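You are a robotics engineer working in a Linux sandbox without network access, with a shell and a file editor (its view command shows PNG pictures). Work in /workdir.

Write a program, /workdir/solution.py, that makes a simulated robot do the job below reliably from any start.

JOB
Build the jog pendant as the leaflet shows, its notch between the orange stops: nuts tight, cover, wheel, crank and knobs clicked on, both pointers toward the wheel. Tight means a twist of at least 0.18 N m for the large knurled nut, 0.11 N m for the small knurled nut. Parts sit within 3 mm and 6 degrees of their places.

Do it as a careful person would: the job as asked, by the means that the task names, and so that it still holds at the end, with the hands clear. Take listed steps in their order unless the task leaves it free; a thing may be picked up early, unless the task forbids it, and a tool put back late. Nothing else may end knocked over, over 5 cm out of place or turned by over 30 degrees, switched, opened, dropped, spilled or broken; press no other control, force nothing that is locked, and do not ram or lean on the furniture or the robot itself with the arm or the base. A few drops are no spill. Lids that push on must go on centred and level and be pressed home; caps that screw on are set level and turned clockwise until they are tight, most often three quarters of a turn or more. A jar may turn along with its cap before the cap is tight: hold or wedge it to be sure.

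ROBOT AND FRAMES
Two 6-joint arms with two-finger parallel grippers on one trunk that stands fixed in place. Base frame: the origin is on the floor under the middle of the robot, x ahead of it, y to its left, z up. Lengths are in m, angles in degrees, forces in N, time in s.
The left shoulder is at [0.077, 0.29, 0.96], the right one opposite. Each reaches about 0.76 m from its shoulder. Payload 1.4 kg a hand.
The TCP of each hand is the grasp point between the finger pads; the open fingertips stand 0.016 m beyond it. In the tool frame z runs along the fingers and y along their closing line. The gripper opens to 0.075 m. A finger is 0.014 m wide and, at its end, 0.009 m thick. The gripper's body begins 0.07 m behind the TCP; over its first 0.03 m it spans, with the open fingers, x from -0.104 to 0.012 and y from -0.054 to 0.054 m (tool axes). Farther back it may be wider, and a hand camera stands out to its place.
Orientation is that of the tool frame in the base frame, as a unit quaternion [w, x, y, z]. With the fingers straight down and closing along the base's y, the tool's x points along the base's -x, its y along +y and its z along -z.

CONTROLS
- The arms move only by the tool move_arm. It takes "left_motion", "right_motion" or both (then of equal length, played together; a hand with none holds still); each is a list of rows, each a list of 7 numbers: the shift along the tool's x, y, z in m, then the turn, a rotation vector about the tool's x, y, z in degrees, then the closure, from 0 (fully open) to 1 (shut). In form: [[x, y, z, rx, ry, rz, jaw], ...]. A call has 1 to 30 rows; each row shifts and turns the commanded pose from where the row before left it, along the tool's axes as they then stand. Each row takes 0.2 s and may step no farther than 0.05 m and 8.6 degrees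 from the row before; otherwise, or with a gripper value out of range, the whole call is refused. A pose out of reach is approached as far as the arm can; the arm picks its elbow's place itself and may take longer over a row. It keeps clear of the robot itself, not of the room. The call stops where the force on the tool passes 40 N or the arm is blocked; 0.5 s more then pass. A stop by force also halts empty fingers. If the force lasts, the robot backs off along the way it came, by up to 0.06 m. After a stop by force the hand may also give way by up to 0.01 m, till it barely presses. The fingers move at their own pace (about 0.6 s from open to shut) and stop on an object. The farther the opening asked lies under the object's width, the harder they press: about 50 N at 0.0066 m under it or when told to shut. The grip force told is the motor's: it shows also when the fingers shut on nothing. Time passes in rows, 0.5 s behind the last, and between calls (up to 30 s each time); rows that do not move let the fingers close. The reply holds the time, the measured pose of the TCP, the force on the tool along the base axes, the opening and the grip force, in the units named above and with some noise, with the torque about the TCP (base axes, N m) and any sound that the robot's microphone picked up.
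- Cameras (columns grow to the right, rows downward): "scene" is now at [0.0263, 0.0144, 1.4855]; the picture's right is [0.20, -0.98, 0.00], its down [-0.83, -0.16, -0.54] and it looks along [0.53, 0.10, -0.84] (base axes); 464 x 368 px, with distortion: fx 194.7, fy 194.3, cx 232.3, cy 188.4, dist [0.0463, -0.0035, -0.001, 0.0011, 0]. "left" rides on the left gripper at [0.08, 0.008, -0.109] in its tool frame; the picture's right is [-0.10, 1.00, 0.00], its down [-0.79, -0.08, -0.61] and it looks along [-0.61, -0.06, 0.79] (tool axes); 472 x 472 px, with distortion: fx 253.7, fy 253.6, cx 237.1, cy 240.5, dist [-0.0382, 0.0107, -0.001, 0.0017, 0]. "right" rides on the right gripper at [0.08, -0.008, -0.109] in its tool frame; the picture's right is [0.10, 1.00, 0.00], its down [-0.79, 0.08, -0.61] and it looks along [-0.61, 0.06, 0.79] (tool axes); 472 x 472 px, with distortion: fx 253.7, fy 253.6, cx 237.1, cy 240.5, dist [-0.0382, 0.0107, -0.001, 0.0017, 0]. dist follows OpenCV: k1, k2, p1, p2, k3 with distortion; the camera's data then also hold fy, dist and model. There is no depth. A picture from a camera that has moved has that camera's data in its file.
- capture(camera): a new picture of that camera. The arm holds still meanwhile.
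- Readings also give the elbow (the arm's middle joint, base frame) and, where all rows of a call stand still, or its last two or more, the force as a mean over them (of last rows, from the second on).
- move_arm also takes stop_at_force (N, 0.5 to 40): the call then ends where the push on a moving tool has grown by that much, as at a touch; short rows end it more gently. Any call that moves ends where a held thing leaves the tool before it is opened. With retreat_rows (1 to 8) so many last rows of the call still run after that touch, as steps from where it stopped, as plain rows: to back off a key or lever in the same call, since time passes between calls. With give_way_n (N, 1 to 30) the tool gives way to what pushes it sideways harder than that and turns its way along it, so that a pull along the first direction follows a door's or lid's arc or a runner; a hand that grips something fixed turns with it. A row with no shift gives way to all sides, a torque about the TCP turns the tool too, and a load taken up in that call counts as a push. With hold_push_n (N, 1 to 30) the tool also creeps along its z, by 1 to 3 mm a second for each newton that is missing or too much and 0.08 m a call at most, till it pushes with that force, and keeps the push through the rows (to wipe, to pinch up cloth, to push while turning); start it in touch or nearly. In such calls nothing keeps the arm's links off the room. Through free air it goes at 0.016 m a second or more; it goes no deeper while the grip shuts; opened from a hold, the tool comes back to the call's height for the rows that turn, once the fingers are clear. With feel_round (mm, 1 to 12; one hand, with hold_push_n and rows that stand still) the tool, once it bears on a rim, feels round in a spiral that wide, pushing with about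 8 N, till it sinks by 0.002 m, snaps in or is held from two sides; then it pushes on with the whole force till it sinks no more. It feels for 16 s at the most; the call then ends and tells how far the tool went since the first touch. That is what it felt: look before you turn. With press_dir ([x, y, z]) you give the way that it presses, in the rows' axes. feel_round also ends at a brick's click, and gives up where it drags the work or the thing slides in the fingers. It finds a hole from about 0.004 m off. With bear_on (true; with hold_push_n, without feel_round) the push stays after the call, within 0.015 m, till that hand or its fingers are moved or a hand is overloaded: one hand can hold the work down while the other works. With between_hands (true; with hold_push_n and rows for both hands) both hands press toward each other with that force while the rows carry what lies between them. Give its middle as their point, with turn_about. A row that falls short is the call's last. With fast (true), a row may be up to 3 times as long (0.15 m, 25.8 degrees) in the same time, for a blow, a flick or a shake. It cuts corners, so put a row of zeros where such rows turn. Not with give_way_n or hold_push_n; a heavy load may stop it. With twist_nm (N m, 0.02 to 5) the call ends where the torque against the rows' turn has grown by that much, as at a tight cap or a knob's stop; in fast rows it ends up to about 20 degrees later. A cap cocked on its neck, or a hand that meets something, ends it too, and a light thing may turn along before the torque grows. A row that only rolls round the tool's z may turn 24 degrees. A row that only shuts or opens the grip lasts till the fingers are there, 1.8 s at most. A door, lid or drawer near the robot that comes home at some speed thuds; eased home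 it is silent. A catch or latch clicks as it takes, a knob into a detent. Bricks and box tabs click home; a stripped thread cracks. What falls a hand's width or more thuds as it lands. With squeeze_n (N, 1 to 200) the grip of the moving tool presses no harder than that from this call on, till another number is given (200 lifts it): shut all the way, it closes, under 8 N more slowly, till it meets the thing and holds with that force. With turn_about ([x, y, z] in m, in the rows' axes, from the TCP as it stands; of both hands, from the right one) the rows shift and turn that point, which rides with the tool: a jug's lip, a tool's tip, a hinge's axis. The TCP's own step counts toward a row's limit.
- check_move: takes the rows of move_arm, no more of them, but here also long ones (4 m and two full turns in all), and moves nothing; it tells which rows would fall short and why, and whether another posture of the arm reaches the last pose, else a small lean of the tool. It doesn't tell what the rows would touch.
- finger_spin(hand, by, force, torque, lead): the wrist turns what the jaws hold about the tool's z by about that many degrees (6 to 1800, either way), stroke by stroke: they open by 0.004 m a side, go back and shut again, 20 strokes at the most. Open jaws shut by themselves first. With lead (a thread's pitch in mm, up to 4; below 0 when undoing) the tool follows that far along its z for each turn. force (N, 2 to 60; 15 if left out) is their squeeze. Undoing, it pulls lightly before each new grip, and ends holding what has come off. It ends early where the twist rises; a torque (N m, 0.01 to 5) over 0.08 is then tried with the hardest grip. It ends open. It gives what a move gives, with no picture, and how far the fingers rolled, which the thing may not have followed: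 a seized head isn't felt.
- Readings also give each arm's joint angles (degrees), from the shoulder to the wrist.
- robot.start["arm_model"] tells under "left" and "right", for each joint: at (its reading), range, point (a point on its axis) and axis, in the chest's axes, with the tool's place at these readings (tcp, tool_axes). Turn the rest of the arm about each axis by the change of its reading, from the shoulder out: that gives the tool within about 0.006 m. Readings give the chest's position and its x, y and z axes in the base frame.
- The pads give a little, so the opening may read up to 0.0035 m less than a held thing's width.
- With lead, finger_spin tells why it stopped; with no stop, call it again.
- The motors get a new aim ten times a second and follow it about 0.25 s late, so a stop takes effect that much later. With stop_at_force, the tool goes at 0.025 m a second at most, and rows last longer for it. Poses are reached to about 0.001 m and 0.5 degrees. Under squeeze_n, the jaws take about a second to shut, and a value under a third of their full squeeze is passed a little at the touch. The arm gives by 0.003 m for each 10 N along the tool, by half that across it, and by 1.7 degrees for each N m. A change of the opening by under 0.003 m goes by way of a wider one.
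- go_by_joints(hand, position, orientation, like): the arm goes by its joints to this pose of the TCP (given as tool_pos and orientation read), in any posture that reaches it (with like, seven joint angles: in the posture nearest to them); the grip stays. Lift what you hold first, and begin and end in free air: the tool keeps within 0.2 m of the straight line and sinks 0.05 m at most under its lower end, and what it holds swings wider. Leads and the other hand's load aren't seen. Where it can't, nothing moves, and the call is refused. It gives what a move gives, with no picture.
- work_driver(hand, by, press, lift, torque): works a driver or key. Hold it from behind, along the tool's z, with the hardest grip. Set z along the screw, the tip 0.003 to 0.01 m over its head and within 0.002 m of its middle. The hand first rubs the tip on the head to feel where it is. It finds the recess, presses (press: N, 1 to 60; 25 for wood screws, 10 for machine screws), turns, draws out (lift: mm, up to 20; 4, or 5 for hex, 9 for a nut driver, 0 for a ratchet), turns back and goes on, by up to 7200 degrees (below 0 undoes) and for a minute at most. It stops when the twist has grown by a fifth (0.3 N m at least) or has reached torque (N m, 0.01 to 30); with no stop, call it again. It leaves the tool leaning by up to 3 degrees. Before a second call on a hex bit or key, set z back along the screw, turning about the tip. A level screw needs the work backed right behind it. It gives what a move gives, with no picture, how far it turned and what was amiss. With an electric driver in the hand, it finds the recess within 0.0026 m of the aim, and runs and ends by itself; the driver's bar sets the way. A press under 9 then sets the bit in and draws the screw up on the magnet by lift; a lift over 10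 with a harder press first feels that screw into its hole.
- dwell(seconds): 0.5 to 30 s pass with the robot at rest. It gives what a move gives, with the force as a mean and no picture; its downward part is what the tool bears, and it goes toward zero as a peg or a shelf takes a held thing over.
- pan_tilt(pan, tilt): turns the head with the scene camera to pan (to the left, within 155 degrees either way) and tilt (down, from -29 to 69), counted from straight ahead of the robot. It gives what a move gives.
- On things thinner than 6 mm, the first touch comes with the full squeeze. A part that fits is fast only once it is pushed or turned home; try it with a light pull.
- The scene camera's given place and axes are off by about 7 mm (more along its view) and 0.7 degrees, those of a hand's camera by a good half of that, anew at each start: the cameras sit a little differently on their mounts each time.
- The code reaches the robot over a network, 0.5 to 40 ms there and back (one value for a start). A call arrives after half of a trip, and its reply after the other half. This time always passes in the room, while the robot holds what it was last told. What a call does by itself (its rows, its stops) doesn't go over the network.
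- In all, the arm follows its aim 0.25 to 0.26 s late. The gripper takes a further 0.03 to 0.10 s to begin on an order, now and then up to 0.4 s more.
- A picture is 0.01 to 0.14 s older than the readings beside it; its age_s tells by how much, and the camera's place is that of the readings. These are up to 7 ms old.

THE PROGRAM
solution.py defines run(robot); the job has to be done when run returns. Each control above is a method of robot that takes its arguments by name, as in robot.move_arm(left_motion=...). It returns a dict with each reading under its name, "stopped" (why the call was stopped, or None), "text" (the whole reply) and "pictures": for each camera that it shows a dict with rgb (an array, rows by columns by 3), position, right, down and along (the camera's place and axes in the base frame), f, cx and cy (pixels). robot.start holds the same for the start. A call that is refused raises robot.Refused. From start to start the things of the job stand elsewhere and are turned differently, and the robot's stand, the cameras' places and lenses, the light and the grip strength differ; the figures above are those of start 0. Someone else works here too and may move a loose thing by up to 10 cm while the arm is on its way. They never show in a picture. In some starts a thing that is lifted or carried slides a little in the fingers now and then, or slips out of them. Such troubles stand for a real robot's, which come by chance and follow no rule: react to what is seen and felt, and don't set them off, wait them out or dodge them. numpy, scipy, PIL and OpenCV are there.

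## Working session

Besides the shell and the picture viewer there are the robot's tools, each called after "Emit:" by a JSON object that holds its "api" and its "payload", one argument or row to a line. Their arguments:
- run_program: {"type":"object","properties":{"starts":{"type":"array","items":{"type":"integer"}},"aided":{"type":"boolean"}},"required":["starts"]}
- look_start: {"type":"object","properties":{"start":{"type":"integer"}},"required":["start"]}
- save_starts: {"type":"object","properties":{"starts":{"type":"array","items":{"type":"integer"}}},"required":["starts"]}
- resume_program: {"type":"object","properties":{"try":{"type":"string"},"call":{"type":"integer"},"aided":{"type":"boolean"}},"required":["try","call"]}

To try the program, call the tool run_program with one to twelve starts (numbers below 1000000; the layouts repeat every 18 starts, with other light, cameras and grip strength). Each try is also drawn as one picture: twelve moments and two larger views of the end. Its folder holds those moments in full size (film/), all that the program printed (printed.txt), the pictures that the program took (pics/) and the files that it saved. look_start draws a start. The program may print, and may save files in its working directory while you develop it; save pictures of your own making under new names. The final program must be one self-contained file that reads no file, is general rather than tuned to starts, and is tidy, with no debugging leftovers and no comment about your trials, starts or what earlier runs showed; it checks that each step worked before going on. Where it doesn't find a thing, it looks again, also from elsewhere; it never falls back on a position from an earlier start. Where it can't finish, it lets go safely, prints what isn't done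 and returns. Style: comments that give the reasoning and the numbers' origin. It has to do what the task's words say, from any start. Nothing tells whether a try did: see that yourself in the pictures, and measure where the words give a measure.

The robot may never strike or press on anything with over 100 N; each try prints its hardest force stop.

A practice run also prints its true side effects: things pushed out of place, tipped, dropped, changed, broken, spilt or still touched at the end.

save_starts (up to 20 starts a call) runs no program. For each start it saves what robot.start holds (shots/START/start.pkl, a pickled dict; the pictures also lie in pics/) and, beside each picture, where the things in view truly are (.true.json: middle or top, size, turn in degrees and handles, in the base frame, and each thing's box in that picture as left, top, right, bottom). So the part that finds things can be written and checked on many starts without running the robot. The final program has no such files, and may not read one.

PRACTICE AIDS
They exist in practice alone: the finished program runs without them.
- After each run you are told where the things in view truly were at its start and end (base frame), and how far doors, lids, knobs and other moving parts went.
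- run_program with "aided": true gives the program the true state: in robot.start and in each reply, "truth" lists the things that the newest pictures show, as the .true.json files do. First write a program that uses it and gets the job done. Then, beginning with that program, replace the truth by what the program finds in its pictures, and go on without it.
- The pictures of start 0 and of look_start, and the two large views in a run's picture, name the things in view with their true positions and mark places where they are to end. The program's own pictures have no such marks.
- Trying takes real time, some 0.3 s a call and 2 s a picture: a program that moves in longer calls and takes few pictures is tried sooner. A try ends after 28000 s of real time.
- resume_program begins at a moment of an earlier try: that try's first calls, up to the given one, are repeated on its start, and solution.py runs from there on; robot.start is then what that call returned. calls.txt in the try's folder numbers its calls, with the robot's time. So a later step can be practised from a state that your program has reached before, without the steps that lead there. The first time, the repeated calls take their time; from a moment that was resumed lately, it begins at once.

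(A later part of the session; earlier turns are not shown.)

```bash
cd /workdir; cat src/c_parts.py src/d_view.py
```

```text
# ---------------------------------------------------------------------------
# The things on the bench. Each has its origin under its middle and x toward the pendant's wheel end.
# The sizes were measured from close-up pictures, to about 0.2 mm; edges are drawn where their bevels
# make them appear.
# ---------------------------------------------------------------------------

SWITCH_XS, ENCODER_X = (-44.0, -10.0), 46.0     # the three axes, from the shell's middle
BOARD_X, BOARD_TOP = 6.1, 1.6


def cradle_shape():
    def section(inner):
        return [(inner, 13.8), (inner + 7.85, 13.8), (inner + 7.85, 23), (inner + 1.7, 23), (inner, 19.8)]
    s = Shape()
    s.box(-94.8, 94.8, -49.95, 49.95, 3, 13.8)
    for sx, sy in itertools.product((-1, 1), repeat=2):
        s.prism(*[[(sx * x, sy * y, z) for x, z in section(78.7)] for y in (14.1, 28)])
        s.prism(*[[(sx * x, sy * y, z) for y, z in section(29.65)] for x in (50, 74)])
    s.paint("orange", (-69, -62, -55), (-34, 34), [22])
    s.paint("orange", [-83], (-23, -19, 19, 23), [22])
    s.paint("metal", range(-88, 89, 22), (-44, -10, 10, 44), [14])
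    return s


def shell_shape():
    s = Shape()
    s.box(-78, 78, -29.05, 29.05, 0.45, 3, edges=False)
    s.rect(-78, 78, -29.05, 29.05, 0.45)
    s.box(75.4, 78, -29.05, 29.05, 0.45, 17.55, edges=False)
    s.box(-78, -75.4, -29.05, 29.05, 0.45, 7.55, edges=False)
    for side in (-1, 1):
        s.box(-78, 78, side * 26.35, side * 29.05, 0.45, 17.55, edges=False)
        s.box(-78, -75.4, side * 6.6, side * 29.05, 0.45, 17.55, edges=False)
        for x in (-78, 78):
            s.line((x, side * 29.05, 0.45), (x, side * 29.05, 17.55))
    for x, y in ((78, 29.05), (75.4, 26.35)):
        half = [(x, y, 17.55), (-x, y, 17.55), (-x, 6.6, 17.55), (-x, 6.6, 7.55)]
        s.loop(half + [(a, -b, c) for a, b, c in half[::-1]])
    for x in (-54, -30, 3, 66):
        for edge in (x - 2.75, x + 2.75):
            s.line((edge, -26.35, 7), (edge, 26.35, 7))
    for x, y in ((3, 19), (-30, -19)):
        s.cone((x, y, 7), 4.4, 2.17, rims=(True, False))
        s.cone((x, y, 11.4), 3, 2.17, 1, rims=(False, True))
    s.paint("black", range(-66, 67, 22), (-12, 0, 12), [7])
    s.paint("black", range(-75, 76, 15), (-26, 26), [15])
    return s


def board_shape():
    s, top = Shape(), BOARD_TOP
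    rim, wall = top + 4.7, top + 3.3        # the seats' rims slope inward
    s.box(-66.25, 66.25, -24.7, 24.7, 0, top, edges=False)
    s.rect(-66.25, 66.25, -24.7, 24.7, top - 0.2)
    s.box(2.45, 13.35, -12.1, 12.1, top, 16.9)
    for x in vec(*SWITCH_XS) - BOARD_X:
        for half, z in ((12.8, rim), (12.8, top), (10.4, wall), (10.4, top)):
            s.rect(x - half, x + half, -half, half, z)
        for side in (-1, 1):
            s.box(x - 12.7, x + 12.7, side * 10.55, side * 12.7, top, wall, edges=False)
            s.box(x + side * 10.55, x + side * 12.7, -12.7, 12.7, top, wall, edges=False)
    x = ENCODER_X - BOARD_X
    for radius, z in ((21.3, rim), (21.3, top), (18.7, wall), (18.7, top)):
        s.circle(vec(x, 0, z), radius)
    for angle in range(0, 360, 45):
        s.solid([rot(Z * a) @ (r, 0, z) + x * X
                 for a in (angle, angle + 45) for r in (20.2, 21.7) for z in (top, wall)])
    for x, y in itertools.product(-59.3 + 7.52 * vec(0, 1, 2, 5, 6), (-18.6, 18.6)):      # solder pads
        s.rect(x - 1, x + 1, y - 2.2, y + 2.2, top + 0.2)
    s.paint("green", (-62, -41, -28, -8, 8, 18, 61), (-21.5, 21.5), [top])
    s.paint("green", (32, 40, 48), (-8, 8), [top])
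    s.paint("pale", (5.5, 10.5), (-8, 0, 8), [17])
    return s


def add_spindle(s, bottom, radius, shoulder):
    """A threaded bushing with a chamfered shoulder, and the 6 mm shaft that stands 10 mm out of it."""
    s.cone((0, 0, bottom), shoulder - 1.5 - bottom, radius, rims=(True, False))
    s.cone((0, 0, shoulder - 1.5), 1.5, radius, radius - 0.9, rims=(False, True))
    s.cone((0, 0, shoulder), 9.2, 2.9, rims=(False, False))
    s.cone((0, 0, shoulder + 9.2), 0.8, 2.9, 1.7, rims=(False, True))


def switch_shape():
    s = Shape()
    s.box(-10.05, 10.05, -10.05, 10.05, 0.3, 17.6)
    add_spindle(s, 17.6, 4.95, 30)
    s.paint("navy", (-7.5, 7.5), (-7.5, 7.5), [17.6])
    s.paint_round("navy", (10.05, 5), (10.05, 12), count=4)
    return s


def encoder_shape():
    s = Shape()
    s.cone((0, 0, 0.3), 17.5, 17.8)
    add_spindle(s, 17.8, 7.1, 36)
    s.paint_round("mirror", (11, 17.8), (15, 17.8))
    return s


def gland_shape():
    s = Shape()
    s.box(-5.9, 5.9, -9.4, 9.4, 0.3, 12.8)
    s.box(5.9, 10.5, -5.8, 5.8, 2, 11.9)
    s.box(10.5, 13.7, -9.4, 9.4, 0.3, 12.3)
    s.cone((-5.9, 0, 6.6), 16.2, 5.7, 4.15, axis=-X)
    s.paint("slate", (-3.5, 3.5, 11.5), (-6.5, 0, 6.5), [12.8])
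    s.paint("slate", (-10, -14, -18), [0], [11.8])
    return s


def cover_shape():
    s = Shape()
    s.box(-78, 78, -29.05, 29.05, 0.3, 12.7)
    for x, radius in zip((*SWITCH_XS, ENCODER_X), (5.3, 5.3, 7.3)):
        s.circle(vec(x, 0, 12.7), radius)
    s.paint("black", (-72, -58, -27, 8, 26, 58, 72), (-23, -10, 10, 23), [12.7])
    return s


def washer_shape(radius, hole, height, colour):
    s = Shape()
    s.tube((0, 0, 0.3), height - 0.6, hole, radius)
    s.paint_round(colour, *[(hole + share * (radius - hole), height) for share in (0.35, 0.65)])
    return s


def wheel_shape():
    s = Shape()
    s.cone((0, 0, 0.3), 11.7, 22.8, rims=(True, False))
    s.cone((0, 0, 12), 1.7, 22.8, 21.4)
    for radius in (4.8, 2.6):
        s.circle(vec(0, -15, 13.7), radius)
    s.paint("black", (-16, -9, 9, 16), (-8, 0, 8), [13.7])
    s.paint_round("brass", (3.7, 13.7), centre=(0, -15), count=8)
    return s


def knob_shape():
    s = Shape()
    s.cone((0, 0, 0.3), 14.2, 9.9)
    s.cone((0, 0, 14.5), 1, 9.9, 8.3, rims=(False, True))
    arrow = [(-2, 2.2, 15.5), (8, 0, 15.5), (-2, -2.2, 15.5)]
    for _ in range(3):      # drawn thrice: it alone tells where the knob points
        s.loop(arrow)
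    s.paint("blue", (-3.5, 0, 3.5), (-5.5, 5.5), [15.5])
    s.paint("blue", [-5.5], (-2, 2), [15.5])
    s.paint("pale", (-0.5, 1, 2.5), [0], [15.5])
    return s


def crank_shape():
    s = Shape()
    s.cone((0, 0, 0), 8, 2.2, rims=(False, False))
    s.cone((0, 0, 8), 17, 5.25, 6.25, rims=(True, False))
    s.cone((0, 0, 25), 1.8, 6.25, 3.5)
    s.paint_round("red", (5.5, 12), (5.9, 20), (2.5, 26.9), count=8)
    return s


def rest_shape():
    s = Shape()
    s.box(-60, 60, -33, 33, 0, 3)
    for x in (-47.7, 47.7):
        s.box(x - 3.8, x + 3.8, -33, 33, 3, 15.6)
    s.paint("grey", range(-30, 31, 15), (-27, -9, 9, 27), [3])
    s.paint("grey", (-47.7, 47.7), (-27, -9, 9, 27), [15.6])
    return s


def peg_shape():
    s = Shape()
    for bottom, top, radius in ((0, 3.5, 20), (3.5, 11.5, 12.8), (11.5, 16.3, 6.25)):
        s.cone((0, 0, bottom), top - bottom, radius)
    s.paint_round("grey", (17, 3.5), (10, 11.5), (3, 16.3), count=8)
    return s


def block_shape():
    s = Shape()
    s.box(-19.9, 19.9, -19.9, 19.9, 0.3, 13.8)
    s.circle(vec(0, 0, 13.8), 3)
    s.paint("grey", (-16, -6, 6, 16), (-16, -6, 6, 16), [13.8])
    return s


class Kind:
    """A kind of thing.

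    turn: the smallest turn about z after which it looks the same (0 if round).
    grips: each the place of the fingertips, the width between them, and the yaws of the tool that suit.
    """

    def __init__(self, name, shape, turn, grips=(), count=1):
        self.name, self.shape, self.turn, self.grips, self.count = name, shape, turn, grips, count
        self.height = shape.corners[:, 2].max()
        self.radius = np.linalg.norm(shape.corners[:, :2], axis=1).max()
        self.middle = Z * self.height / 2
        self.envelope = ConvexHull(shape.corners).equations
        self.skin = np.vstack([shape.points[::2], shape.corners[ConvexHull(shape.corners).vertices]])
        self.stances, self.may_lean = [pose()], False


ACROSS, ALONG, ALL_ROUND = (0, 180), (90, 270), range(0, 360, 15)
CRADLE = Kind("cradle", cradle_shape(), 360)
SHELL = Kind("back shell", shell_shape(), 360, [((x, 0, 5), 57.7, ACROSS) for x in (0, -22, 22)])
BOARD = Kind("circuit board", board_shape(), 360, [((7.9, 0, 6), 23.8, ACROSS), ((7.9, 0, 9), 10.8, ALONG)])
SWITCH = Kind("rotary switch", switch_shape(), 90, [((0, 0, 8), 19.8, ACROSS + ALONG)], count=2)
ENCODER = Kind("encoder", encoder_shape(), 0, [((0, 0, 8), 35, ALL_ROUND)])
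GLAND = Kind("cable gland", gland_shape(), 360, [((-2, 0, 6), 18.8, ACROSS)])
COVER = Kind("front cover", cover_shape(), 360, [((x, 0, 2), 57.8, ACROSS) for x in (0, -22, 22)])
RING = Kind("scale ring", washer_shape(27.4, 7.55, 6, "metal"), 0, [((0, 0, 0.3), 54.8, ALL_ROUND)])
SMALL_NUT = Kind("small nut", washer_shape(11.15, 5.3, 8, "metal"), 0, [((0, 0, 0.3), 22.3, ALL_ROUND)], count=2)
LARGE_NUT = Kind("large nut", washer_shape(12.55, 7.55, 8, "brass"), 0, [((0, 0, 0.3), 25.1, ALL_ROUND)])
WHEEL = Kind("hand wheel", wheel_shape(), 360, [((0, 0, 0.3), 45.6, ALL_ROUND)])
KNOB = Kind("knob", knob_shape(), 360, [((0, 0, 3), 19.8, ALL_ROUND)], count=2)
CRANK = Kind("crank", crank_shape(), 0, [((0, 0, 13), 12, ALL_ROUND)])
REST = Kind("board rest", rest_shape(), 180)
PEG = Kind("ring peg", peg_shape(), 0)
BLOCK = Kind("crank block", block_shape(), 90)
LOOSE_KINDS = [SHELL, BOARD, SWITCH, ENCODER, GLAND, COVER, RING, SMALL_NUT, LARGE_NUT, WHEEL, KNOB, CRANK,
               REST, PEG, BLOCK]
BOARD.may_lean = RING.may_lean = LARGE_NUT.may_lean = True
BOARD.stances.append(pose(Z * 12))
RING.stances.append(pose(Z * 12))
CRANK.stances.append(pose((-13, 0, 4.8), rot(Y * 86.5)))


# ---------------------------------------------------------------------------
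# Pictures, and fitting shapes to their edges.
# ---------------------------------------------------------------------------

# Ranges of log brightness, greenness and warmth against the mat's, which takes out light and colour cast.
COLOURS = {
    "mat": ((-0.7, 0.4), (-0.035, 0.05), (-0.08, 0.08)),
    "black": ((-9, -0.65), (-0.2, -0.05), (-0.2, 0.15)),
    "slate": ((-0.75, -0.25), (-0.16, -0.07), (-0.06, 0.03)),
    "grey": ((-0.7, 0.0), (-0.16, -0.07), (-0.06, 0.03)),
    "metal": ((-0.75, 9), (-0.18, -0.07), (-0.1, 0.16)),
    "mirror": ((-2.2, 9), (-0.18, -0.07), (-0.1, 0.18)),
    "pale": ((0.05, 9), (-0.18, -0.05), (-0.4, 0.2)),
    "green": ((-9, -0.2), (0.12, 9), (-0.6, 0.1)),
    "navy": ((-9, -0.35), (-0.2, 0.05), (-9, -0.35)),
    "blue": ((-0.45, 0.4), (-0.2, 0.1), (-9, -0.45)),
    "brass": ((-1.2, 9), (-0.06, 0.2), (0.25, 1.1)),
    "orange": ((-1.2, 0.4), (-0.35, 0.05), (0.9, 9)),
    "red": ((-9, 0.2), (-9, -0.22), (0.3, 9)),
}
COLOUR_SOFTNESS = (0.2, 0.03, 0.08)


def distinctness(slope, level):
    """Relative contrast, saturating, so that faint edges on black count and glints do not dominate."""
    contrast = np.maximum(slope - 1.2, 0) / (level + 25)     # 1.2 grey levels a pixel is grain
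    return contrast / (contrast + 0.08)


def sample(image, uv):
    return cv2.remap(image, np.float32(uv), None, cv2.INTER_LINEAR, borderMode=cv2.BORDER_REPLICATE)


class View:
    """A hand camera's picture, with the best known pose of the camera and of the gripper before it."""

    def __init__(self, picture, cam, gripper):
        self.f = vec(picture["f"], picture.get("fy", picture["f"]))
        self.centre = vec(picture["cx"], picture["cy"])
        self.dist = vec(*picture.get("dist", [0] * 5))
        self.image = cv2.GaussianBlur(picture["rgb"].astype(np.float32), (0, 0), 0.6)
        self.size = vec(*self.image.shape[1::-1])
        self.cam = cam
        self.gripper = gripper      # (shape, pose in the camera's frame), the two fingers first
        self.colours = {}
        self.anchored = False       # whether cam comes from the cradle in this very picture

    @property
    def slack(self):
        """Pixels by which it may disagree with another: the arm's readings are only good to a millimetre or two."""
        return 0.3 if self.anchored else 2.0

    @property
    def eye(self):
        return self.cam[:3, 3]

    def pixels(self, points):
        p = (points - self.eye) @ self.cam[:3, :3]
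        depth = np.maximum(p[..., 2], 1.0)
        x, y = p[..., 0] / depth, p[..., 1] / depth
        r2 = np.minimum(x * x + y * y, 4.0)
        k1, k2, p1, p2, k3 = self.dist
        gain = 1 + r2 * (k1 + r2 * (k2 + r2 * k3))
        return self.centre + self.f * np.stack([x * gain + 2 * p1 * x * y + p2 * (r2 + 2 * x * x),
                                                y * gain + 2 * p2 * x * y + p1 * (r2 + 2 * y * y)], -1)

    def rays(self, uv):
        flat = cv2.undistortPoints(np.float64((uv - self.centre) / self.f)[:, None], np.eye(3), self.dist)[:, 0]
        return np.c_[flat, np.ones(len(flat))] @ self.cam[:3, :3].T

    def clear(self):
        """1 where the gripper leaves the view free."""
        clear = np.ones(self.image.shape[:2], np.float32)
        for shape, T in self.gripper:
            for corners in shape.hulls:
                outline = cv2.convexHull(self.pixels(apply(self.cam @ T, corners)).astype(np.int32))
                cv2.fillConvexPoly(clear, outline, 0)
        return cv2.erode(clear, np.ones((7, 7)))

    def tone(self):
        """Each pixel's log brightness, greenness and warmth, less the mat's."""
        r, g, b = np.moveaxis(np.log(self.image + 4), -1, 0)
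        tone = np.stack([np.log(self.image.mean(axis=-1) + 1), g - (r + b) / 2, r - b], -1)
        # The fingers are a known grey, which tells roughly how the mat must look; then the mat tells it itself.
        backs = [apply(self.cam @ T, [(5.8, side * (0.5 - z / 6), z) for z in range(-45, -10, 3)])
                 for side, (_, T) in zip((-1, 1), self.gripper)]
        mat = np.median(sample(tone, self.pixels(np.array(backs))).reshape(-1, 3), axis=0) + (1.1, 0.08, -0.04)
        pixels = tone[::3, ::3][self.clear[::3, ::3] > 0]
        for window in ((0.7, 0.045, 0.09), (0.5, 0.03, 0.04)):
            near = (np.abs(pixels - mat) < window).all(axis=1)
            if near.sum() > 300:
                mat = np.median(pixels[near], axis=0)
        return tone - np.float32(mat)

    def colour(self, name):
        """How well each pixel fits the named colour (0 to 1)."""
        if name not in self.colours:
            low, high = np.float32(COLOURS[name]).T
            if self.eye[2] < 185:       # this close, the hand shades what lies between the fingers
                low[0] -= 0.8
            outside = np.maximum(np.maximum(low - self.tone, self.tone - high), 0) / np.float32(COLOUR_SOFTNESS)
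            self.colours[name] = np.clip(1 - outside, 0, 1).prod(axis=-1)
        return self.colours[name]

    def edge_maps(self):
        """For each of eight directions, how distinct an edge runs within about a pixel."""
        gx, gy = (cv2.Sobel(self.image, cv2.CV_32F, *d) / 8 for d in ((1, 0), (0, 1)))
        xx, xy, yy = (gx * gx).sum(2), (gx * gy).sum(2), (gy * gy).sum(2)
        strength = distinctness(np.sqrt(xx + yy), self.image.mean(axis=2))
        maps = []
        for angle in np.arange(8) * np.pi / 8:
            c, s = float(np.cos(angle)), float(np.sin(angle))
            aligned = (c * c * xx + 2 * c * s * xy + s * s * yy) / (xx + yy + 1e-6)
            maps.append(cv2.blur(strength * np.square(np.square(aligned)), (3, 3)))
        return np.array(maps)

    def sees(self, points, bodies=(), own=(), gripper=True):
        """Which points are in the picture and hidden by neither gripper, bodies nor their own shapes."""
        uv = self.pixels(points)
        seen = ((uv > 3) & (uv < self.size - 4)).all(axis=1)
        if not seen.any():
            return seen
        # The gripper is grown a little, since an edge next to its outline is blurred into that.
        screens = [(s, T, -0.08) for s, T in own] + [(s, T, -0.25) for s, T in bodies]
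        if gripper and not sample(self.clear, uv[None, seen]).all():
            screens += [(s, self.cam @ T, 0.8) for s, T in self.gripper]
        for shape, T, grow in screens:
            seen[seen] = ~shape.hides((points[seen] - T[:3, 3]) @ T[:3, :3], (self.eye - T[:3, 3]) @ T[:3, :3], grow)
        return seen

    def edges(self, own, bodies=(), gripper=True):
        """The visible edge points of the (shape, pose) pairs in own, their pixels and normals."""
        points, tangents = [], []
        for shape, T in own:
            p, t = shape.edges_from((self.eye - T[:3, 3]) @ T[:3, :3])
            points.append(apply(T, p))
            tangents.append(t @ T[:3, :3].T)
        points, tangents = np.vstack(points), np.vstack(tangents)
        side_on = np.abs((tangents * unit(points - self.eye)).sum(axis=1)) < 0.98
        keep = side_on & self.sees(points, bodies, own, gripper)
        points, tangents = points[keep], tangents[keep]
        uv = self.pixels(points)
        along = unit(self.pixels(points + 0.1 * tangents) - uv + 1e-12)
        return points, uv, along[:, ::-1] * (-1, 1)

    def steps(self, uv, normals, reach):
        """Where the picture has a step along each normal, and how distinct it is (0 to 1)."""
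        offsets = np.arange(-reach - 1, reach + 1.01, 0.5)
        across = uv[:, None] + offsets[None, :, None] * normals[:, None]
        left, middle, right = (sample(self.image, across + k * (normals[:, ::-1] * (1, -1))[:, None])
                               for k in (-1.2, 0, 1.2))
        profile = (left + middle + right) / 3
        slope = np.linalg.norm(profile[:, 2:] - profile[:, :-2], axis=2)
        a, b, c = slope[:, :-2], slope[:, 1:-1], slope[:, 2:]
        peak = (b >= a) & (b > c)
        at = offsets[2:-2] + 0.25 * peak * (a - c) / np.minimum(a - 2 * b + c, -1e-6)
        askew = np.linalg.norm(right - left, axis=2)[:, 2:-2] / 2.4 / (b + 1e-6)     # the step runs another way
        return at, peak * distinctness(b, profile[:, 2:-2].mean(axis=2)) / (1 + (askew / 0.5) ** 4)


def spread(*sd, axes=None):
    """The information matrix of a pose with these standard deviations along and about the axes."""
    R = np.kron(np.eye(2), np.eye(3) if axes is None else axes[:3, :3])
    return R @ np.diag(1 / np.square(sd)) @ R.T


class Fit:
    """A fitted pose T, the share of its edges that were found, and the pictures' information on it."""

    def __init__(self, T, support=0.0, count=0, information=np.zeros((6, 6))):
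        self.T, self.support, self.count, self.information = T, support, count, information
        self.quality = 0.0


def fit_edges(views, members, T, prior, bodies=(), reach=4.0, mean=None, gripper=True):
    """Move the rigid group of (shape, pose in the group) from T until its edges lie on the pictures'.

    Each edge point is drawn to the steps near it, within a range that shrinks from reach to a pixel.
    The prior (an information matrix) ties the pose to mean, which is T unless given. The pose is that
    in the first view; the others may shift by their slack.
    """
    mean, slips = T if mean is None else mean, np.zeros((len(views), 2))
    slacks = np.array([max(view.slack, views[0].slack) for view in views])
    for search in [reach / 2 ** k for k in range(4) if reach / 2 ** k > 3] + [3.0]:
        tracks = []
        for k, view in enumerate(views):
            points, uv, normals = view.edges([(s, T @ M) for s, M in members], bodies, gripper)
            if len(points) >= 6:
                pull = np.column_stack([((view.pixels(points + 0.01 * e) - uv) * normals).sum(1) / 0.01
                                        for e in (X, Y, Z)])
                tracks.append((k, apply(inv(T), points), uv + slips[k], normals, pull,
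                               *view.steps(uv + slips[k], normals, search)))
        if not tracks:
            return Fit(T)
        for sigma in np.geomspace(search / 2, max(0.7, search / 4), 5):
            H, g, found, slip_steps = np.zeros((6, 6)), np.zeros(6), [], []
            for k, local, uv, normals, pull, at, strength in tracks:
                points = apply(T, local)
                off = at - ((views[k].pixels(points) + slips[k] - uv) * normals).sum(1)[:, None]
                share = strength * np.exp(-0.5 * (off / sigma) ** 2)
                total = share.sum(1)
                found.append(total / (total + 0.25))
                # Neighbouring points err together, so each counts for 2 px rather than its own 0.4.
                J = np.c_[pull, np.radians(cross(points - T[:3, 3], pull)), normals]
                A, b = (J.T * found[-1]) @ J, J.T @ (found[-1] * (share * off).sum(1) / (total + 1e-9))
                stiffness = 1 / slacks[k] ** 2 if k else 1e6
                give = np.linalg.inv(A[6:, 6:] + stiffness * np.eye(2))
                slip_steps.append((k, give @ (b[6:] - stiffness * slips[k]), give @ A[6:, :6]))
                H += A[:6, :6] - A[:6, 6:] @ slip_steps[-1][2]
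                g += b[:6] - A[:6, 6:] @ slip_steps[-1][1]
            step = np.linalg.solve(H + prior, g - prior @ gap(T, mean))
            T = nudged(T, step)
            for k, own, coupled in slip_steps:
                slips[k] += own - coupled @ step
    found = np.concatenate(found)
    fit = Fit(T, found.sum() / (len(found) + 4), len(found), H)
    fit.slip = np.square(slips / np.maximum(slacks, 2)[:, None]).sum()
    return fit
```

```bash
cd /workdir; cat src/df_find.py
```

```text
# ---------------------------------------------------------------------------
# Finding things by colour and outline.
# ---------------------------------------------------------------------------

def slide(layers, which, uv, shifts):
    """The mean of layers[which] at the pixels uv, for each of the pixel shifts."""
    at = np.round(uv[:, None] + shifts).astype(int)
    return layers[which[:, None], at[..., 1].clip(0, layers.shape[1] - 1),
                  at[..., 0].clip(0, layers.shape[2] - 1)].mean(axis=0)


def colour_scores(view, own, bodies=(), shifts=np.zeros((1, 2))):
    """How well the paints of the (shape, pose) pairs agree with the picture: each group has to."""
    groups = [(colour, apply(T, spots)) for shape, T in own for colour, spots in shape.paints]
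    if not groups:
        return np.ones(len(shifts))
    spots, logs = np.vstack([spots for _, spots in groups]), []
    uv, seen = view.pixels(spots), view.sees(spots, bodies, own)
    group = np.repeat(np.arange(len(groups)), [len(spots) for _, spots in groups])
    for k in np.unique(group[seen]):
        mine = uv[seen & (group == k)]
        logs.append(np.log(0.1 + 0.9 * slide(view.colour(groups[k][0])[None], np.zeros(len(mine), int), mine, shifts)))
    return np.exp(np.mean(logs, axis=0)) if logs else np.full(len(shifts), 0.6)


def best_matches(views, members, poses, reach, bodies=(), gripper=True, axes=np.eye(3)):
    """The poses, each slid along the first two axes by up to reach mm to where it matches best; best first."""
    pixel = np.linalg.norm(poses[0][:3, 3] - views[0].eye) / views[0].f[0]
    count = int(np.clip(reach / pixel / 1.3, 2, 20))
    moves = np.mgrid[-count:count + 1, -count:count + 1].reshape(2, -1).T * reach / count @ axes[:3, :2].T
    matches = []
    for T in poses:
        own, total = [(s, T @ M) for s, M in members], np.zeros(len(moves))
        for view in views:
            points, uv, normals = view.edges(own, bodies, gripper)
            if len(uv) >= 10:
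                every, middle = len(uv) // 130 + 1, points.mean(axis=0)
                directions = np.round(np.arctan2(normals[:, 1], normals[:, 0]) / (np.pi / 8)).astype(int) % 8
                shifts = view.pixels(middle + moves) - view.pixels(middle)
                scores = slide(view.edge_maps, directions[::every], uv[::every], shifts)
                scores = scores * np.sqrt(colour_scores(view, own, bodies, shifts)) * len(uv) / (len(uv) + 4)
                if view is not views[0]:
                    scores = cv2.dilate(scores.reshape(2 * count + 1, -1), np.ones((3, 3))).ravel()
                total += scores
        matches.append((total.max(), shifted(T, moves[total.argmax()])))
    return [T for _, T in sorted(matches, key=lambda m: -m[0])]


def locate(views, shape, poses, prior, reach, bodies=(), tries=3, mean=None, search=4.0, riders=()):
    """The best fit of a shape, and the riders fixed to it, near one of the poses; with its quality (0 to about 0.7)."""
    best, members = Fit(poses[0]), [(shape, pose()), *riders]
    for T in best_matches(views, members, poses, reach, bodies)[:tries]:
        fit = fit_edges(views, members, T, prior, bodies, search, mean)
        if fit.count:
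            own = [(s, fit.T @ M) for s, M in members]
            colours = np.mean([colour_scores(view, own, bodies)[0] for view in views])
            fit.quality = fit.support * np.sqrt(colours) - 0.01 * fit.slip
        if fit.quality > best.quality:
            best = fit
    return best


def find_cradle(view):
    """The cradle's fit, found by its four orange stops, whose spread in the picture tells the distance."""
    orange, best = (view.colour("orange") * view.clear > 0.7).astype(np.uint8), Fit(pose())
    count, clusters = cv2.connectedComponents(cv2.dilate(orange, np.ones((35, 35))))
    for k in range(1, count):
        uv = np.argwhere((clusters == k) & (orange > 0))[:, ::-1]
        if len(uv) < 60:
            continue
        rays = view.rays(uv)
        rays /= np.maximum(-rays[:, 2:], 0.1)
        spreads, axes = np.linalg.eigh(np.cov(rays[:, :2].T))
        yaw = np.degrees(np.arctan2(axes[1, 0], axes[0, 0]))
        # The stops' middle lies 71 mm from the cradle's and 20 mm up; they spread by 30 mm across.
        poses = [pose(view.eye + rays.mean(axis=0) * 30 * scale / np.sqrt(spreads[1]), yaw=yaw + flip + turn)
                 @ pose((71, 0, -20))
                 for flip in (0, 180) for turn in (-6, -3, 0, 3, 6) for scale in (0.9, 0.95, 1, 1.05, 1.1)]
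        fit = locate([view], CRADLE.shape, poses, spread(20, 20, 20, 5, 5, 5), 12, tries=5, search=10)
        best = max(best, fit, key=lambda fit: fit.quality)
    return best


class Plan:
    """The colours of several views, laid out as seen from above on level planes."""

    CELL = 2.5

    def __init__(self, views, low, high):
        self.views, self.layers = views, {}
        self.grid = np.stack(np.meshgrid(*[np.arange(a, b, self.CELL) for a, b in zip(low, high)], indexing="ij"), -1)
        self.region = np.ones(self.grid.shape[:2], bool)      # where proposals are made

    def mat_region(self):
        """The cells of the mat that shows round the origin, with the things on it filled in."""
        def disc(radius):
            return cv2.getStructuringElement(cv2.MORPH_ELLIPSE, (2 * int(radius / self.CELL) + 1,) * 2)
        mat = cv2.morphologyEx(np.uint8(self.layer("mat", 0) > 0.6), cv2.MORPH_OPEN, disc(5))
        mat = cv2.morphologyEx(np.pad(mat, 30), cv2.MORPH_CLOSE, disc(60))[30:-30, 30:-30]
        outline = max(cv2.findContours(mat.copy(), cv2.RETR_EXTERNAL, cv2.CHAIN_APPROX_SIMPLE)[0], key=cv2.contourArea)
        return cv2.drawContours(np.zeros_like(mat), [outline], 0, 1, -1) > 0

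    def layer(self, colour, z):
        z = 3 * round(z / 3)
        if z not in self.layers:
            points = np.dstack([self.grid, np.full(self.grid.shape[:2], z)])
            self.layers[z] = []
            for view in self.views:
                uv, ray = np.float32(view.pixels(points)), points - view.eye
                weight = cv2.remap(view.clear, uv, None, cv2.INTER_NEAREST) * (ray @ view.cam[:3, 2] > 20)
                # Near views from straight above count most: less is hidden in them.
                weight *= (ray[..., 2] / np.square(ray).sum(axis=2) * 300) ** 4
                self.layers[z].append((view, uv, weight))
        if (colour, z) not in self.layers:
            total = sum(w * cv2.remap(v.colour(colour), uv, None, cv2.INTER_LINEAR) for v, uv, w in self.layers[z])
            self.layers[colour, z] = np.float32((total + 2e-4) / (sum(w for _, _, w in self.layers[z]) + 1e-3))
        return self.layers[colour, z]

    def mean_over(self, colour, spots):
        """For each cell, the mean match of the colour at the spots, counted from that cell."""
        total = np.zeros(self.grid.shape[:2], np.float32)
        for x, y, z in spots:
            move = np.float32([[1, 0, -round(y / self.CELL)], [0, 1, -round(x / self.CELL)]])
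            total += cv2.warpAffine(self.layer(colour, z), move, total.shape[::-1], flags=cv2.INTER_NEAREST)
        return total / len(spots)

    def proposals(self, kind, count):
        """Up to count poses where the colours suggest such a thing in one of its stances."""
        best, which, poses = np.zeros(self.grid.shape[:2]), np.zeros(self.grid.shape[:2], int), []
        for stance in kind.stances:
            turn = kind.turn if tilt_of(stance) < 1 else 360 if tilt_of(stance) < 179 else kind.turn
            for yaw in np.arange(0, max(turn, 1), 7.5 if kind.radius > 50 else 22.5):
                T = pose(yaw=yaw) @ stance
                groups = [self.mean_over(colour, apply(T, spots)) for colour, spots in kind.shape.paints]
                colour, spots = kind.shape.paints[0]
                halo = halo_of(apply(T, kind.shape.corners), apply(T, spots)[:, 2].mean())
                score = np.prod(np.array(groups) + 0.05, axis=0) ** (1 / len(groups))
                score *= 1 - 0.8 * self.mean_over(colour, halo)
                which[score > best] = len(poses)
                best = np.maximum(best, score)
                poses.append(T)
        found, best = [], best * self.region
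        top = best.max()
        while len(found) < count and best.max() > max(0.25, 0.5 * top):
            cell = np.unravel_index(best.argmax(), best.shape)
            found.append(shifted(poses[which[cell]], np.r_[self.grid[cell], 0]))
            best[np.linalg.norm(self.grid - self.grid[cell], axis=2) < min(kind.radius, 25) + 3] = 0
        return found


def halo_of(corners, z, count=20):
    """Points at height z that run 5 mm outside the outline of the corners as seen from above."""
    outline = corners[ConvexHull(corners[:, :2]).vertices, :2]
    outline = np.vstack([outline, outline[:1]])
    run = np.r_[0, np.cumsum(np.linalg.norm(np.diff(outline, axis=0), axis=1))]
    at = (np.arange(count) + 0.5) / count * run[-1]
    here, ahead = (np.column_stack([np.interp(at + d, run, c) for c in outline.T]) for d in (0, 0.1))
    return np.c_[here + 5 * unit(ahead - here)[:, ::-1] * (1, -1), np.full(count, z)]


class Thing:
    """A thing on the bench: its pose, how uncertain that is, and where it is in the job."""

    def __init__(self, kind, T, covariance=None, quality=0.0):
        self.kind, self.T, self.quality = kind, T, quality
        self.covariance = np.linalg.inv(FLAT) if covariance is None else covariance
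        self.fixed = False      # part of the assembly

    @property
    def body(self):
        return self.kind.shape, self.T

    @property
    def middle(self):
        return apply(self.T, self.kind.middle)

    @property
    def corners(self):
        return apply(self.T, self.kind.shape.corners)

    def clashes(self, other):
        """Whether the two would have to be inside each other."""
        for a, b in ((self, other), (other, self)):
            points = np.vstack([a.middle] + [apply(a.T, spots) for _, spots in a.kind.shape.paints])
            planes = b.kind.envelope
            depth = -(apply(inv(b.T), points) @ planes[:, :3].T + planes[:, 3]).max(axis=1)
            if depth[0] > 0.5 or (depth > -1).mean() > 0.4:
                return True
        return False


FLAT = spread(5, 5, 1.2, 0.4, 0.4, 6)       # a thing that stands on the mat
PROPPED = spread(5, 5, 5, 8, 8, 6)          # a thing that lies on another


def on_mat(kind, T):
    return shifted(T, -Z * apply(T, kind.shape.corners)[:, 2].min())


def turned(kind, T, axis_angle):
    """T turned about the thing's middle."""
    middle = apply(T, kind.middle)
    return pose(middle, rot(axis_angle)) @ shifted(T, -middle)


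def examine(views, kind, guess, bodies=(), reach=12.0):
    """The Thing of this kind that the views show near the guess: on the mat, or else propped up."""
    if kind.turn == 0 and tilt_of(guess) < 45:
        yaws = [0]
    elif kind.radius > 50:
        yaws = [flip + d for flip in range(0, kind.turn, 180) for d in (-4, 0, 4)]
    else:
        yaws = np.arange(0, kind.turn or 360, 15)
    prior = FLAT
    fit = locate(views, kind.shape, [on_mat(kind, turned(kind, guess, Z * yaw)) for yaw in yaws], prior, reach, bodies)
    if tilt_of(guess) > 3 or guess[2, 3] > 3.5:
        kept = locate(views, kind.shape, [guess], PROPPED, reach, bodies)
        if kept.quality > fit.quality + 0.015:
            fit, prior = kept, PROPPED
    if kind.may_lean and fit.quality > 0.15:
        base = fit.T if fit.quality > 0.3 else guess
        poses = [shifted(on_mat(kind, base), Z * z) for z in (8, 14)]
        poses += [on_mat(kind, turned(kind, base, rot(Z * way) @ X * tilt))
                  for tilt in (10, 20, 30) for way in range(0, 360, 45 if tilt < 15 else 30)]
        propped = locate(views, kind.shape, poses, PROPPED, reach, bodies, tries=5)
        if propped.quality > fit.quality + 0.015 and apply(propped.T, kind.shape.corners)[:, 2].min() > -5:
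            fit, prior = propped, PROPPED
    thing = Thing(kind, fit.T, np.linalg.inv(prior + fit.information / 4), fit.quality)
    # A real thing has some mat round it, unlike its drawing on the leaflet or a patch of a larger thing.
    halo, shows = halo_of(thing.corners, 0), []
    for view in views:
        seen = view.sees(halo, bodies, [thing.body])
        shows += list(sample(view.colour("mat"), view.pixels(halo)[None])[0, seen])
    thing.quality *= min(1.0, 0.6 + (np.sum(shows) + 1) / (len(shows) + 2))
    return thing


def best_views(views, kind, T, bodies, count, least=0.45):
    """The views that show most of the thing, and at least that share of it; the nearest first."""
    spots = apply(T, np.vstack([spots for _, spots in kind.shape.paints] + [kind.shape.points[::7]]))
    shares, distances = np.array([(v.sees(spots, bodies).mean(), np.linalg.norm(v.eye - T[:3, 3])) for v in views]).T
    worth = shares ** 3 / distances * (shares >= least) * (distances < 400)
    return [views[k] for k in np.argsort(worth)[::-1][:count] if worth[k] > max(worth) / 3]


def identify(plan, wanted, known):
    """The things of the wanted kinds (a kind is listed once for each) that the plan's views show."""
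    found, wanted, candidates = [], list(wanted), []

    def judge(kind, T):
        bodies = [thing.body for thing in known + found]
        views = best_views(plan.views, kind, T, bodies, 2)
        return examine(views, kind, T, bodies) if views else Thing(kind, T)

    for kind in dict.fromkeys(wanted):
        for T in plan.proposals(kind, wanted.count(kind) + 3):
            if not any(map(Thing(kind, T).clashes, known)):
                candidates.append(judge(kind, T))
    while candidates:
        thing = max(candidates, key=lambda thing: thing.quality)
        candidates.remove(thing)
        if thing.quality > 0.36 and thing.kind in wanted and not any(map(thing.clashes, known + found)):
            wanted.remove(thing.kind)
            found.append(thing)
    return found
```

```bash
cd /workdir; cat src/e_arm.py
```

```text
# ---------------------------------------------------------------------------
# The arms.
# ---------------------------------------------------------------------------

DOWN = np.diag([-1.0, 1.0, -1.0])     # fingers straight down, closing along the base's y
FULL_OPENING = 75.0
TIP = 17.3      # the fingertips touch 1.3 mm beyond the 16 mm of their outline


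class Trouble(Exception):
    """A step cannot be done the way it was tried."""


def hand_pose(p, yaw=0.0, lean=0.0):
    """A tool pose with the fingers down, turned by yaw, their tips leaning away from the camera."""
    return pose(p, rot(Z * yaw) @ rot(-Y * lean) @ DOWN)


def finger_shape(side):
    """One finger (inner face at y = 0) in the tool's frame, with the edges of its outline."""
    def mirrored(*points):
        return [(x, side * y, z) for x, y, z in points]
    s = Shape()
    inner = mirrored((5.4, 0.1, 16), (-5.4, 0.1, 16), (-16.95, 0, 3), (-42.3, 1.7, -25))
    outer = mirrored((5.4, 0.1, 16), (5.4, 2.85, 16), (5.7, 7.55, -11.3), (5.85, 21.5, -45))
    for chain in (inner, outer):
        for a, b in zip(chain, chain[1:]):
            s.line(a, b)
    s.solid(inner[:3] + outer[1:3] + mirrored((-5.4, 2.85, 16), (5.7, 0, -11.3), (-30, 0.5, -11.3), (-30, 7.5, -11.3)))
    s.solid(mirrored(*[(x, y, z) for z, back, thick in ((-11.3, -30, 7.55), (-70, -83, 32))
                       for x in (5.9, back) for y in (0.5, thick)]))
    return s


FINGERS = {side: finger_shape(side) for side in (-1, 1)}
PALM = Shape()
PALM.box(-104, 13, -75, 75, -140, -58, edges=False)


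def fingers_at(opening):
    return [(FINGERS[side], pose(Y * side * opening / 2)) for side in FINGERS]


@functools.lru_cache(maxsize=None)
def hand_points(opening):
    """Points on the fingers, close together near the tips, and under the gripper's body and camera."""
    points = []
    for z in (TIP, 14, 11, 8, 4, 0, -5, -11, -18, -26, -35, -45, -57):
        back, thick = (np.interp(z, (-70, -11.3, 16), values) for values in ((-83, -30, -5.4), (32, 7.6, 3.5)))
        for x, y in itertools.product(np.linspace(back, 5.8, min(8, int(2 - back / 2.5))), (0, thick)):
            points += [(x, side * (opening / 2 + y), z) for side in (-1, 1)]
    points += itertools.product(np.linspace(-104, 12, 9), np.linspace(-54, 54, 7), [-70])
    points += itertools.product((-104, -60), (-65, 0, 65), (-100, -130))
    points += itertools.product((35, 60), (-35, 0, 35), [-105])
    points += itertools.product((80, 100), (-35, 0, 35), (-100, -135))
    return np.array(points, float)


BULK = np.vstack([hand_points(FULL_OPENING)[::3], hand_points(FULL_OPENING)[-30:],
                  [(x - 45, y, z) for x, y in ((60, 0), (-60, 0), (0, 60), (0, -60)) for z in (-170, -240)]])   # with the wrist


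class Link:
    """The robot, with its newest readings."""

    def __init__(self, robot):
        self.robot, self.state = robot, dict(robot.start)
        self.sounds = []

    def call(self, name, **arguments):
        try:
            reply = getattr(self.robot, name)(**arguments)
        except self.robot.Refused as refusal:
            raise Trouble(f"{name} was refused: {refusal}") from None
        self.state.update(reply)
        if reply.get("heard"):
            self.sounds.append(str(reply["heard"]))
        return reply


def told_camera(picture):
    return pose(1000 * vec(*picture["position"]),
                Rotation.from_matrix(np.array([picture[k] for k in ("right", "down", "along")]).T).as_matrix())


class Arm:
    """One arm, commanded in true poses of the cradle's frame.

    The readings are off by several degrees, which is modelled as an offset for each joint and a shift
    of the arm's foot. Both are fitted to pictures that show the cradle.
    """

    JOINTS = [0, 1, 3, 4, 5, 6]       # the third of the seven readings is a dummy
    # The first joint and the foot also take up the error in the first guess of the cradle's pose.
    ERROR_SPREAD = vec(5, 1, 1, 4, 4, 5, 40, 40, 30)
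    PLAY = vec(0.15, 0.1, 0.12, 0.3, 0.3, 0.3, 0.5, 0.5, 0.5)     # what no such model explains

    def __init__(self, link, side):
        self.link, self.side = link, side
        model, chest = link.state["arm_model"][side], 1000 * vec(*link.state["chest position"])
        self.zero, self.range = (np.array(model[k], float)[self.JOINTS] for k in ("at", "range"))
        self.pivots = 1000 * np.array(model["point"])[self.JOINTS] + chest
        self.axes = unit(np.array(model["axis"], float)[self.JOINTS])
        self.home = pose(1000 * vec(*model["tcp"]) + chest,
                         Rotation.from_matrix(np.array(model["tool_axes"]).T).as_matrix())
        self.mount = inv(self.home) @ told_camera(link.state["pictures"][side])
        self.base = pose()            # the robot's frame in the cradle's
        self.drift = pose()           # what the newest picture adds to the model, good near where it was taken
        self.errors, self.doubt, self.sightings = np.zeros(9), np.diag(self.ERROR_SPREAD ** 2), []
        self.command = self.joints()  # the joint angles of the pose last asked for, from which rows count
        self.span = FULL_OPENING      # the opening last asked for
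        self.held, self.hold = None, None     # the thing in the fingers, and its pose in the tool's frame

    def read(self, name):
        return self.link.state[f"{self.side}_{name}"]

    def joints(self):
        return np.array(self.read("joint angles"), float)[self.JOINTS]

    def opening(self):
        return 1000 * self.read("opening")

    @property
    def shoulder(self):
        return apply(self.base, self.pivots[0] + self.errors[6:])

    def bearing(self, point):
        """The yaw of the line from the shoulder to the point."""
        return np.degrees(np.arctan2(*(point - self.shoulder)[1::-1]))

    def chain(self, q):
        """The tool's pose at these joint angles, with the joints' axes and pivots, in the robot's frame."""
        T, axes, pivots = np.eye(4), [], []
        for axis, pivot, angle in zip(self.axes, self.pivots, q - self.zero):
            axes.append(T[:3, :3] @ axis)
            pivots.append(T[:3, :3] @ pivot + T[:3, 3])
            R = rot(axis * angle)
            T = T @ pose(pivot - R @ pivot, R)
        return T @ self.home, np.array(axes), np.array(pivots)

    def model(self, q):
        """The modelled tool pose, and how each error would move what rides with it at the cradle's origin."""
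        T, axes, pivots = self.chain(q + self.errors[:6])
        foot = self.base @ pose(self.errors[6:])
        axes, pivots = axes @ foot[:3, :3].T, apply(foot, pivots)
        return foot @ T, np.block([[np.radians(cross(pivots, axes)).T, foot[:3, :3]], [axes.T, np.zeros((3, 3))]])

    def tool(self):
        return self.drift @ self.model(self.joints())[0]

    def solve(self, T, margin=3.0):
        """The joint readings that put the tool truly at T, or None where that is out of reach."""
        low, high = self.range[:, 0] + margin, self.range[:, 1] - margin
        low[2] += 17 + margin     # a nearly straight elbow sags and answers badly
        goal, weights = inv(self.drift @ self.base @ pose(self.errors[6:])) @ T, vec(1, 1, 1, 5, 5, 5)
        out = goal[:3, 3] - 150 * goal[:3, 2] - self.pivots[0]
        q, last = vec(self.axes[0, 2] * np.degrees(np.arctan2(out[1], out[0])), 45, 70, 50, 90, 0), np.inf
        for k in range(30):
            now, axes, pivots = self.chain(q + self.errors[:6])
            miss = gap(goal, now) * weights
            size = np.linalg.norm(miss)
            if size < 0.02:
                q[5] = wrap(q[5])
                return q if low[5] <= q[5] <= high[5] else None
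            if k > 8 and size > 0.9 * last:
                break
            J = np.vstack([np.radians(cross(axes, now[:3, 3] - pivots)).T, axes.T]) * weights[:, None]
            step, last = np.linalg.solve(J.T @ J + 0.01 * np.eye(6), J.T @ miss), size
            q = q + step * min(1.0, 45 / np.abs(step).max())
            q[:5] = np.clip(q[:5], low[:5], high[:5])
        return None

    def uncertainty(self):
        """The covariance of the pose in which the cradle will appear to the camera."""
        J = self.model(self.joints())[1]
        return J @ (self.doubt + np.diag((2 * self.PLAY) ** 2)) @ J.T

    def learn(self, cradle, information):
        """Refit the errors with one more sighting: the cradle's pose in the tool's frame."""
        self.sightings.append((self.joints(), cradle, np.linalg.inv(information / 4 + spread(*[50] * 6))))
        for _ in range(3):
            H = np.diag(1 / self.ERROR_SPREAD ** 2)
            g = -H @ self.errors
            for q, seen, covariance in self.sightings:
                T, J = self.model(q)
                miss, W = gap(pose(), T @ seen), np.linalg.inv(covariance + J * self.PLAY ** 2 @ J.T)
                if len(self.sightings) > 4:
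                    W /= 1 + miss @ W @ miss / 30
                H, g = H + J.T @ W @ J, g + J.T @ W @ miss
            self.errors = self.errors + np.linalg.solve(H, g)
        self.doubt = np.linalg.inv(H)

    def view(self):
        picture = self.link.call("capture", camera=self.side)["pictures"][self.side]
        parts = fingers_at(self.opening()) + [(PALM, pose())]
        return View(picture, self.tool() @ self.mount, [(shape, inv(self.mount) @ T) for shape, T in parts])

    def measure_mount(self):
        """Correct the camera's place on the gripper, which is told to only 4 mm, by the fingers' outlines."""
        information = spread(6, 6, 6, 0.25, 0.25, 0.25)
        for span in (FULL_OPENING, 45, 20):
            self.jaws(span)
            view, tool, fingers = self.view(), self.tool(), fingers_at(span)
            nearer = unit(view.eye - tool[:3, 3])
            starts = best_matches([view], fingers, [shifted(tool, nearer * d) for d in range(-18, 19, 3)], 14,
                                  gripper=False, axes=view.cam)
            fit = max((fit_edges([view], fingers, T, information, reach=6, mean=tool, gripper=False) for T in starts[:4]),
                      key=lambda fit: fit.support)
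            if fit.support > 0.5:
                self.mount, information = inv(fit.T) @ view.cam, information + fit.information / 4
            dbg("mount", self.side, self.mount[:3, 3], fit.support, quiet=True)
        self.jaws(FULL_OPENING)

    def row(self, step=None):
        step = pose() if step is None else step
        return [float(v) for v in (*step[:3, 3] / 1000, *rotvec(step[:3, :3]), 1 - self.span / FULL_OPENING)]

    def send(self, rows, **options):
        """Play the rows; returns why the arm stopped early, or None."""
        for k in range(0, len(rows), 30):
            reply = self.link.call("move_arm", **{f"{self.side}_motion": rows[k:k + 30]}, **options)
            if reply["stopped"]:
                self.command = self.joints()
                return reply["stopped"]
            if "out of reach" in reply["text"]:
                self.settle()
                return "out of reach"
        return None

    def settle(self):
        """Command the pose that is read, so that it is known again what the rows count from."""
        self.command = self.joints()
        self.link.call("go_by_joints", hand=self.side, position=list(self.read("tool_pos")),
                       orientation=list(self.read("orientation")), like=list(self.read("joint angles")))

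    def rows_between(self, start, target, pace):
        """Rows from one set of joint angles to another: straight, turning the way the joints allow, easing in and out."""
        turns = [self.chain(start + t * (target - start))[0] for t in np.linspace(0, 1, 7)]
        a, b = turns[0][:3, 3], turns[-1][:3, 3]
        turn = 6 * max(np.linalg.norm(gap(u, v)[3:]) for u, v in zip(turns, turns[1:]))
        count = int(max(np.linalg.norm(b - a) / pace, turn / min(8.0, pace / 2.5)) - 0.2) + 1
        speeds = np.ones(count) if pace < 4 else np.r_[0.3, 0.7, np.ones(count - 1), 0.6, 0.3, 0.1]
        path = []
        for t in np.r_[0, np.cumsum(speeds) / speeds.sum()]:
            T, p = self.chain(start + t * (target - start))[0], a + t * (b - a)
            # The fingers stand 45 mm off the wrist's axis, so a turn on the spot can take the wrist out of reach.
            straight, by_joints = ((point - self.pivots[0]) * (1, 1, 0) for point in (p, T[:3, 3]))
            excess = max(0.0, np.linalg.norm(straight) - np.linalg.norm(by_joints)) * (turn > 10)
            path.append(pose(p - excess * unit(straight), T[:3, :3]))
        return [self.row(inv(u) @ v) for u, v in zip(path, path[1:])]

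    def within_reach(self, goal, most=120):
        """The pose, drawn toward the shoulder as far as the reach demands, with its joint angles."""
        inward = unit((self.shoulder - goal[:3, 3]) * (1, 1, 0))
        for pull in np.arange(0, np.sqrt(most), 0.7) ** 2:
            q = self.solve(shifted(goal, inward * pull), margin=0.5)
            if q is not None:
                return shifted(goal, inward * pull), q
        raise Trouble(f"the {self.side} arm cannot reach {np.round(goal[:3, 3])}")

    def aimed(self):
        """Where the tool would come to rest in free air under the present command."""
        return self.drift @ self.model(self.command)[0]

    def follow(self, poses, pace, **options):
        """Play rows through the true poses."""
        rows = []
        for goal in poses:
            target = self.within_reach(goal, 12)[1]
            rows += self.rows_between(self.command, target, pace)
            self.command = target
        stopped = self.send(rows, **options)
        if stopped:
            raise Trouble(f"the {self.side} arm was stopped: {stopped}")

    def trace(self, poses, **options):
        """Rows through the true poses without easing; returns why the arm stopped early, or None."""
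        rows = []
        for goal in poses:
            target = self.within_reach(goal, 12)[1]
            a, b = self.chain(self.command)[0], self.chain(target)[0]
            step = gap(b, a)
            count = int(np.linalg.norm(step[3:]) / (25 if options.get("fast") else 8.55)) + 1
            path = [nudged(a, step * k / count) for k in range(count + 1)]
            rows += [self.row(inv(u) @ v) for u, v in zip(path, path[1:])]
            self.command = target
        return self.send(rows, **options)

    def move(self, goal, pace=35.0):
        """Move through free air. Friction leaves the arm a millimetre or two off; more than that is mended."""
        for _ in range(3):
            self.follow([goal], pace)
            off = np.linalg.norm(gap(self.tool(), self.aimed())[:3])
            self.command = self.command + (0.3 if off < 6 else 1.0) * (self.joints() - self.command)
            if off < 6:
                return

    def creep(self, *steps, about=None, pace=2.5):
        """Shift (and turn) the command slowly, step by step: only then does the arm keep to within a millimetre of it."""
        poses, about = [self.aimed()], pose() if about is None else about
        for step in steps:
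            poses.append(nudged(poses[-1] @ about, np.r_[step, np.zeros(6 - len(step))]) @ inv(about))
        self.follow(poses[1:], pace)

    def push(self):
        """The force with which the hand bears down, good to 1.5 N."""
        return self.read("contact_force")[2]

    def twist(self):
        """The torque with which the wrist turns clockwise; friction alone accounts for up to 0.1 N m."""
        return self.read("wrist_torque")[2]

    def grips(self):
        return self.span == 0 and self.opening() > 2

    def jaws(self, span, **options):
        self.span = float(np.clip(span, 0, FULL_OPENING))
        return self.send([self.row()], **options)
```

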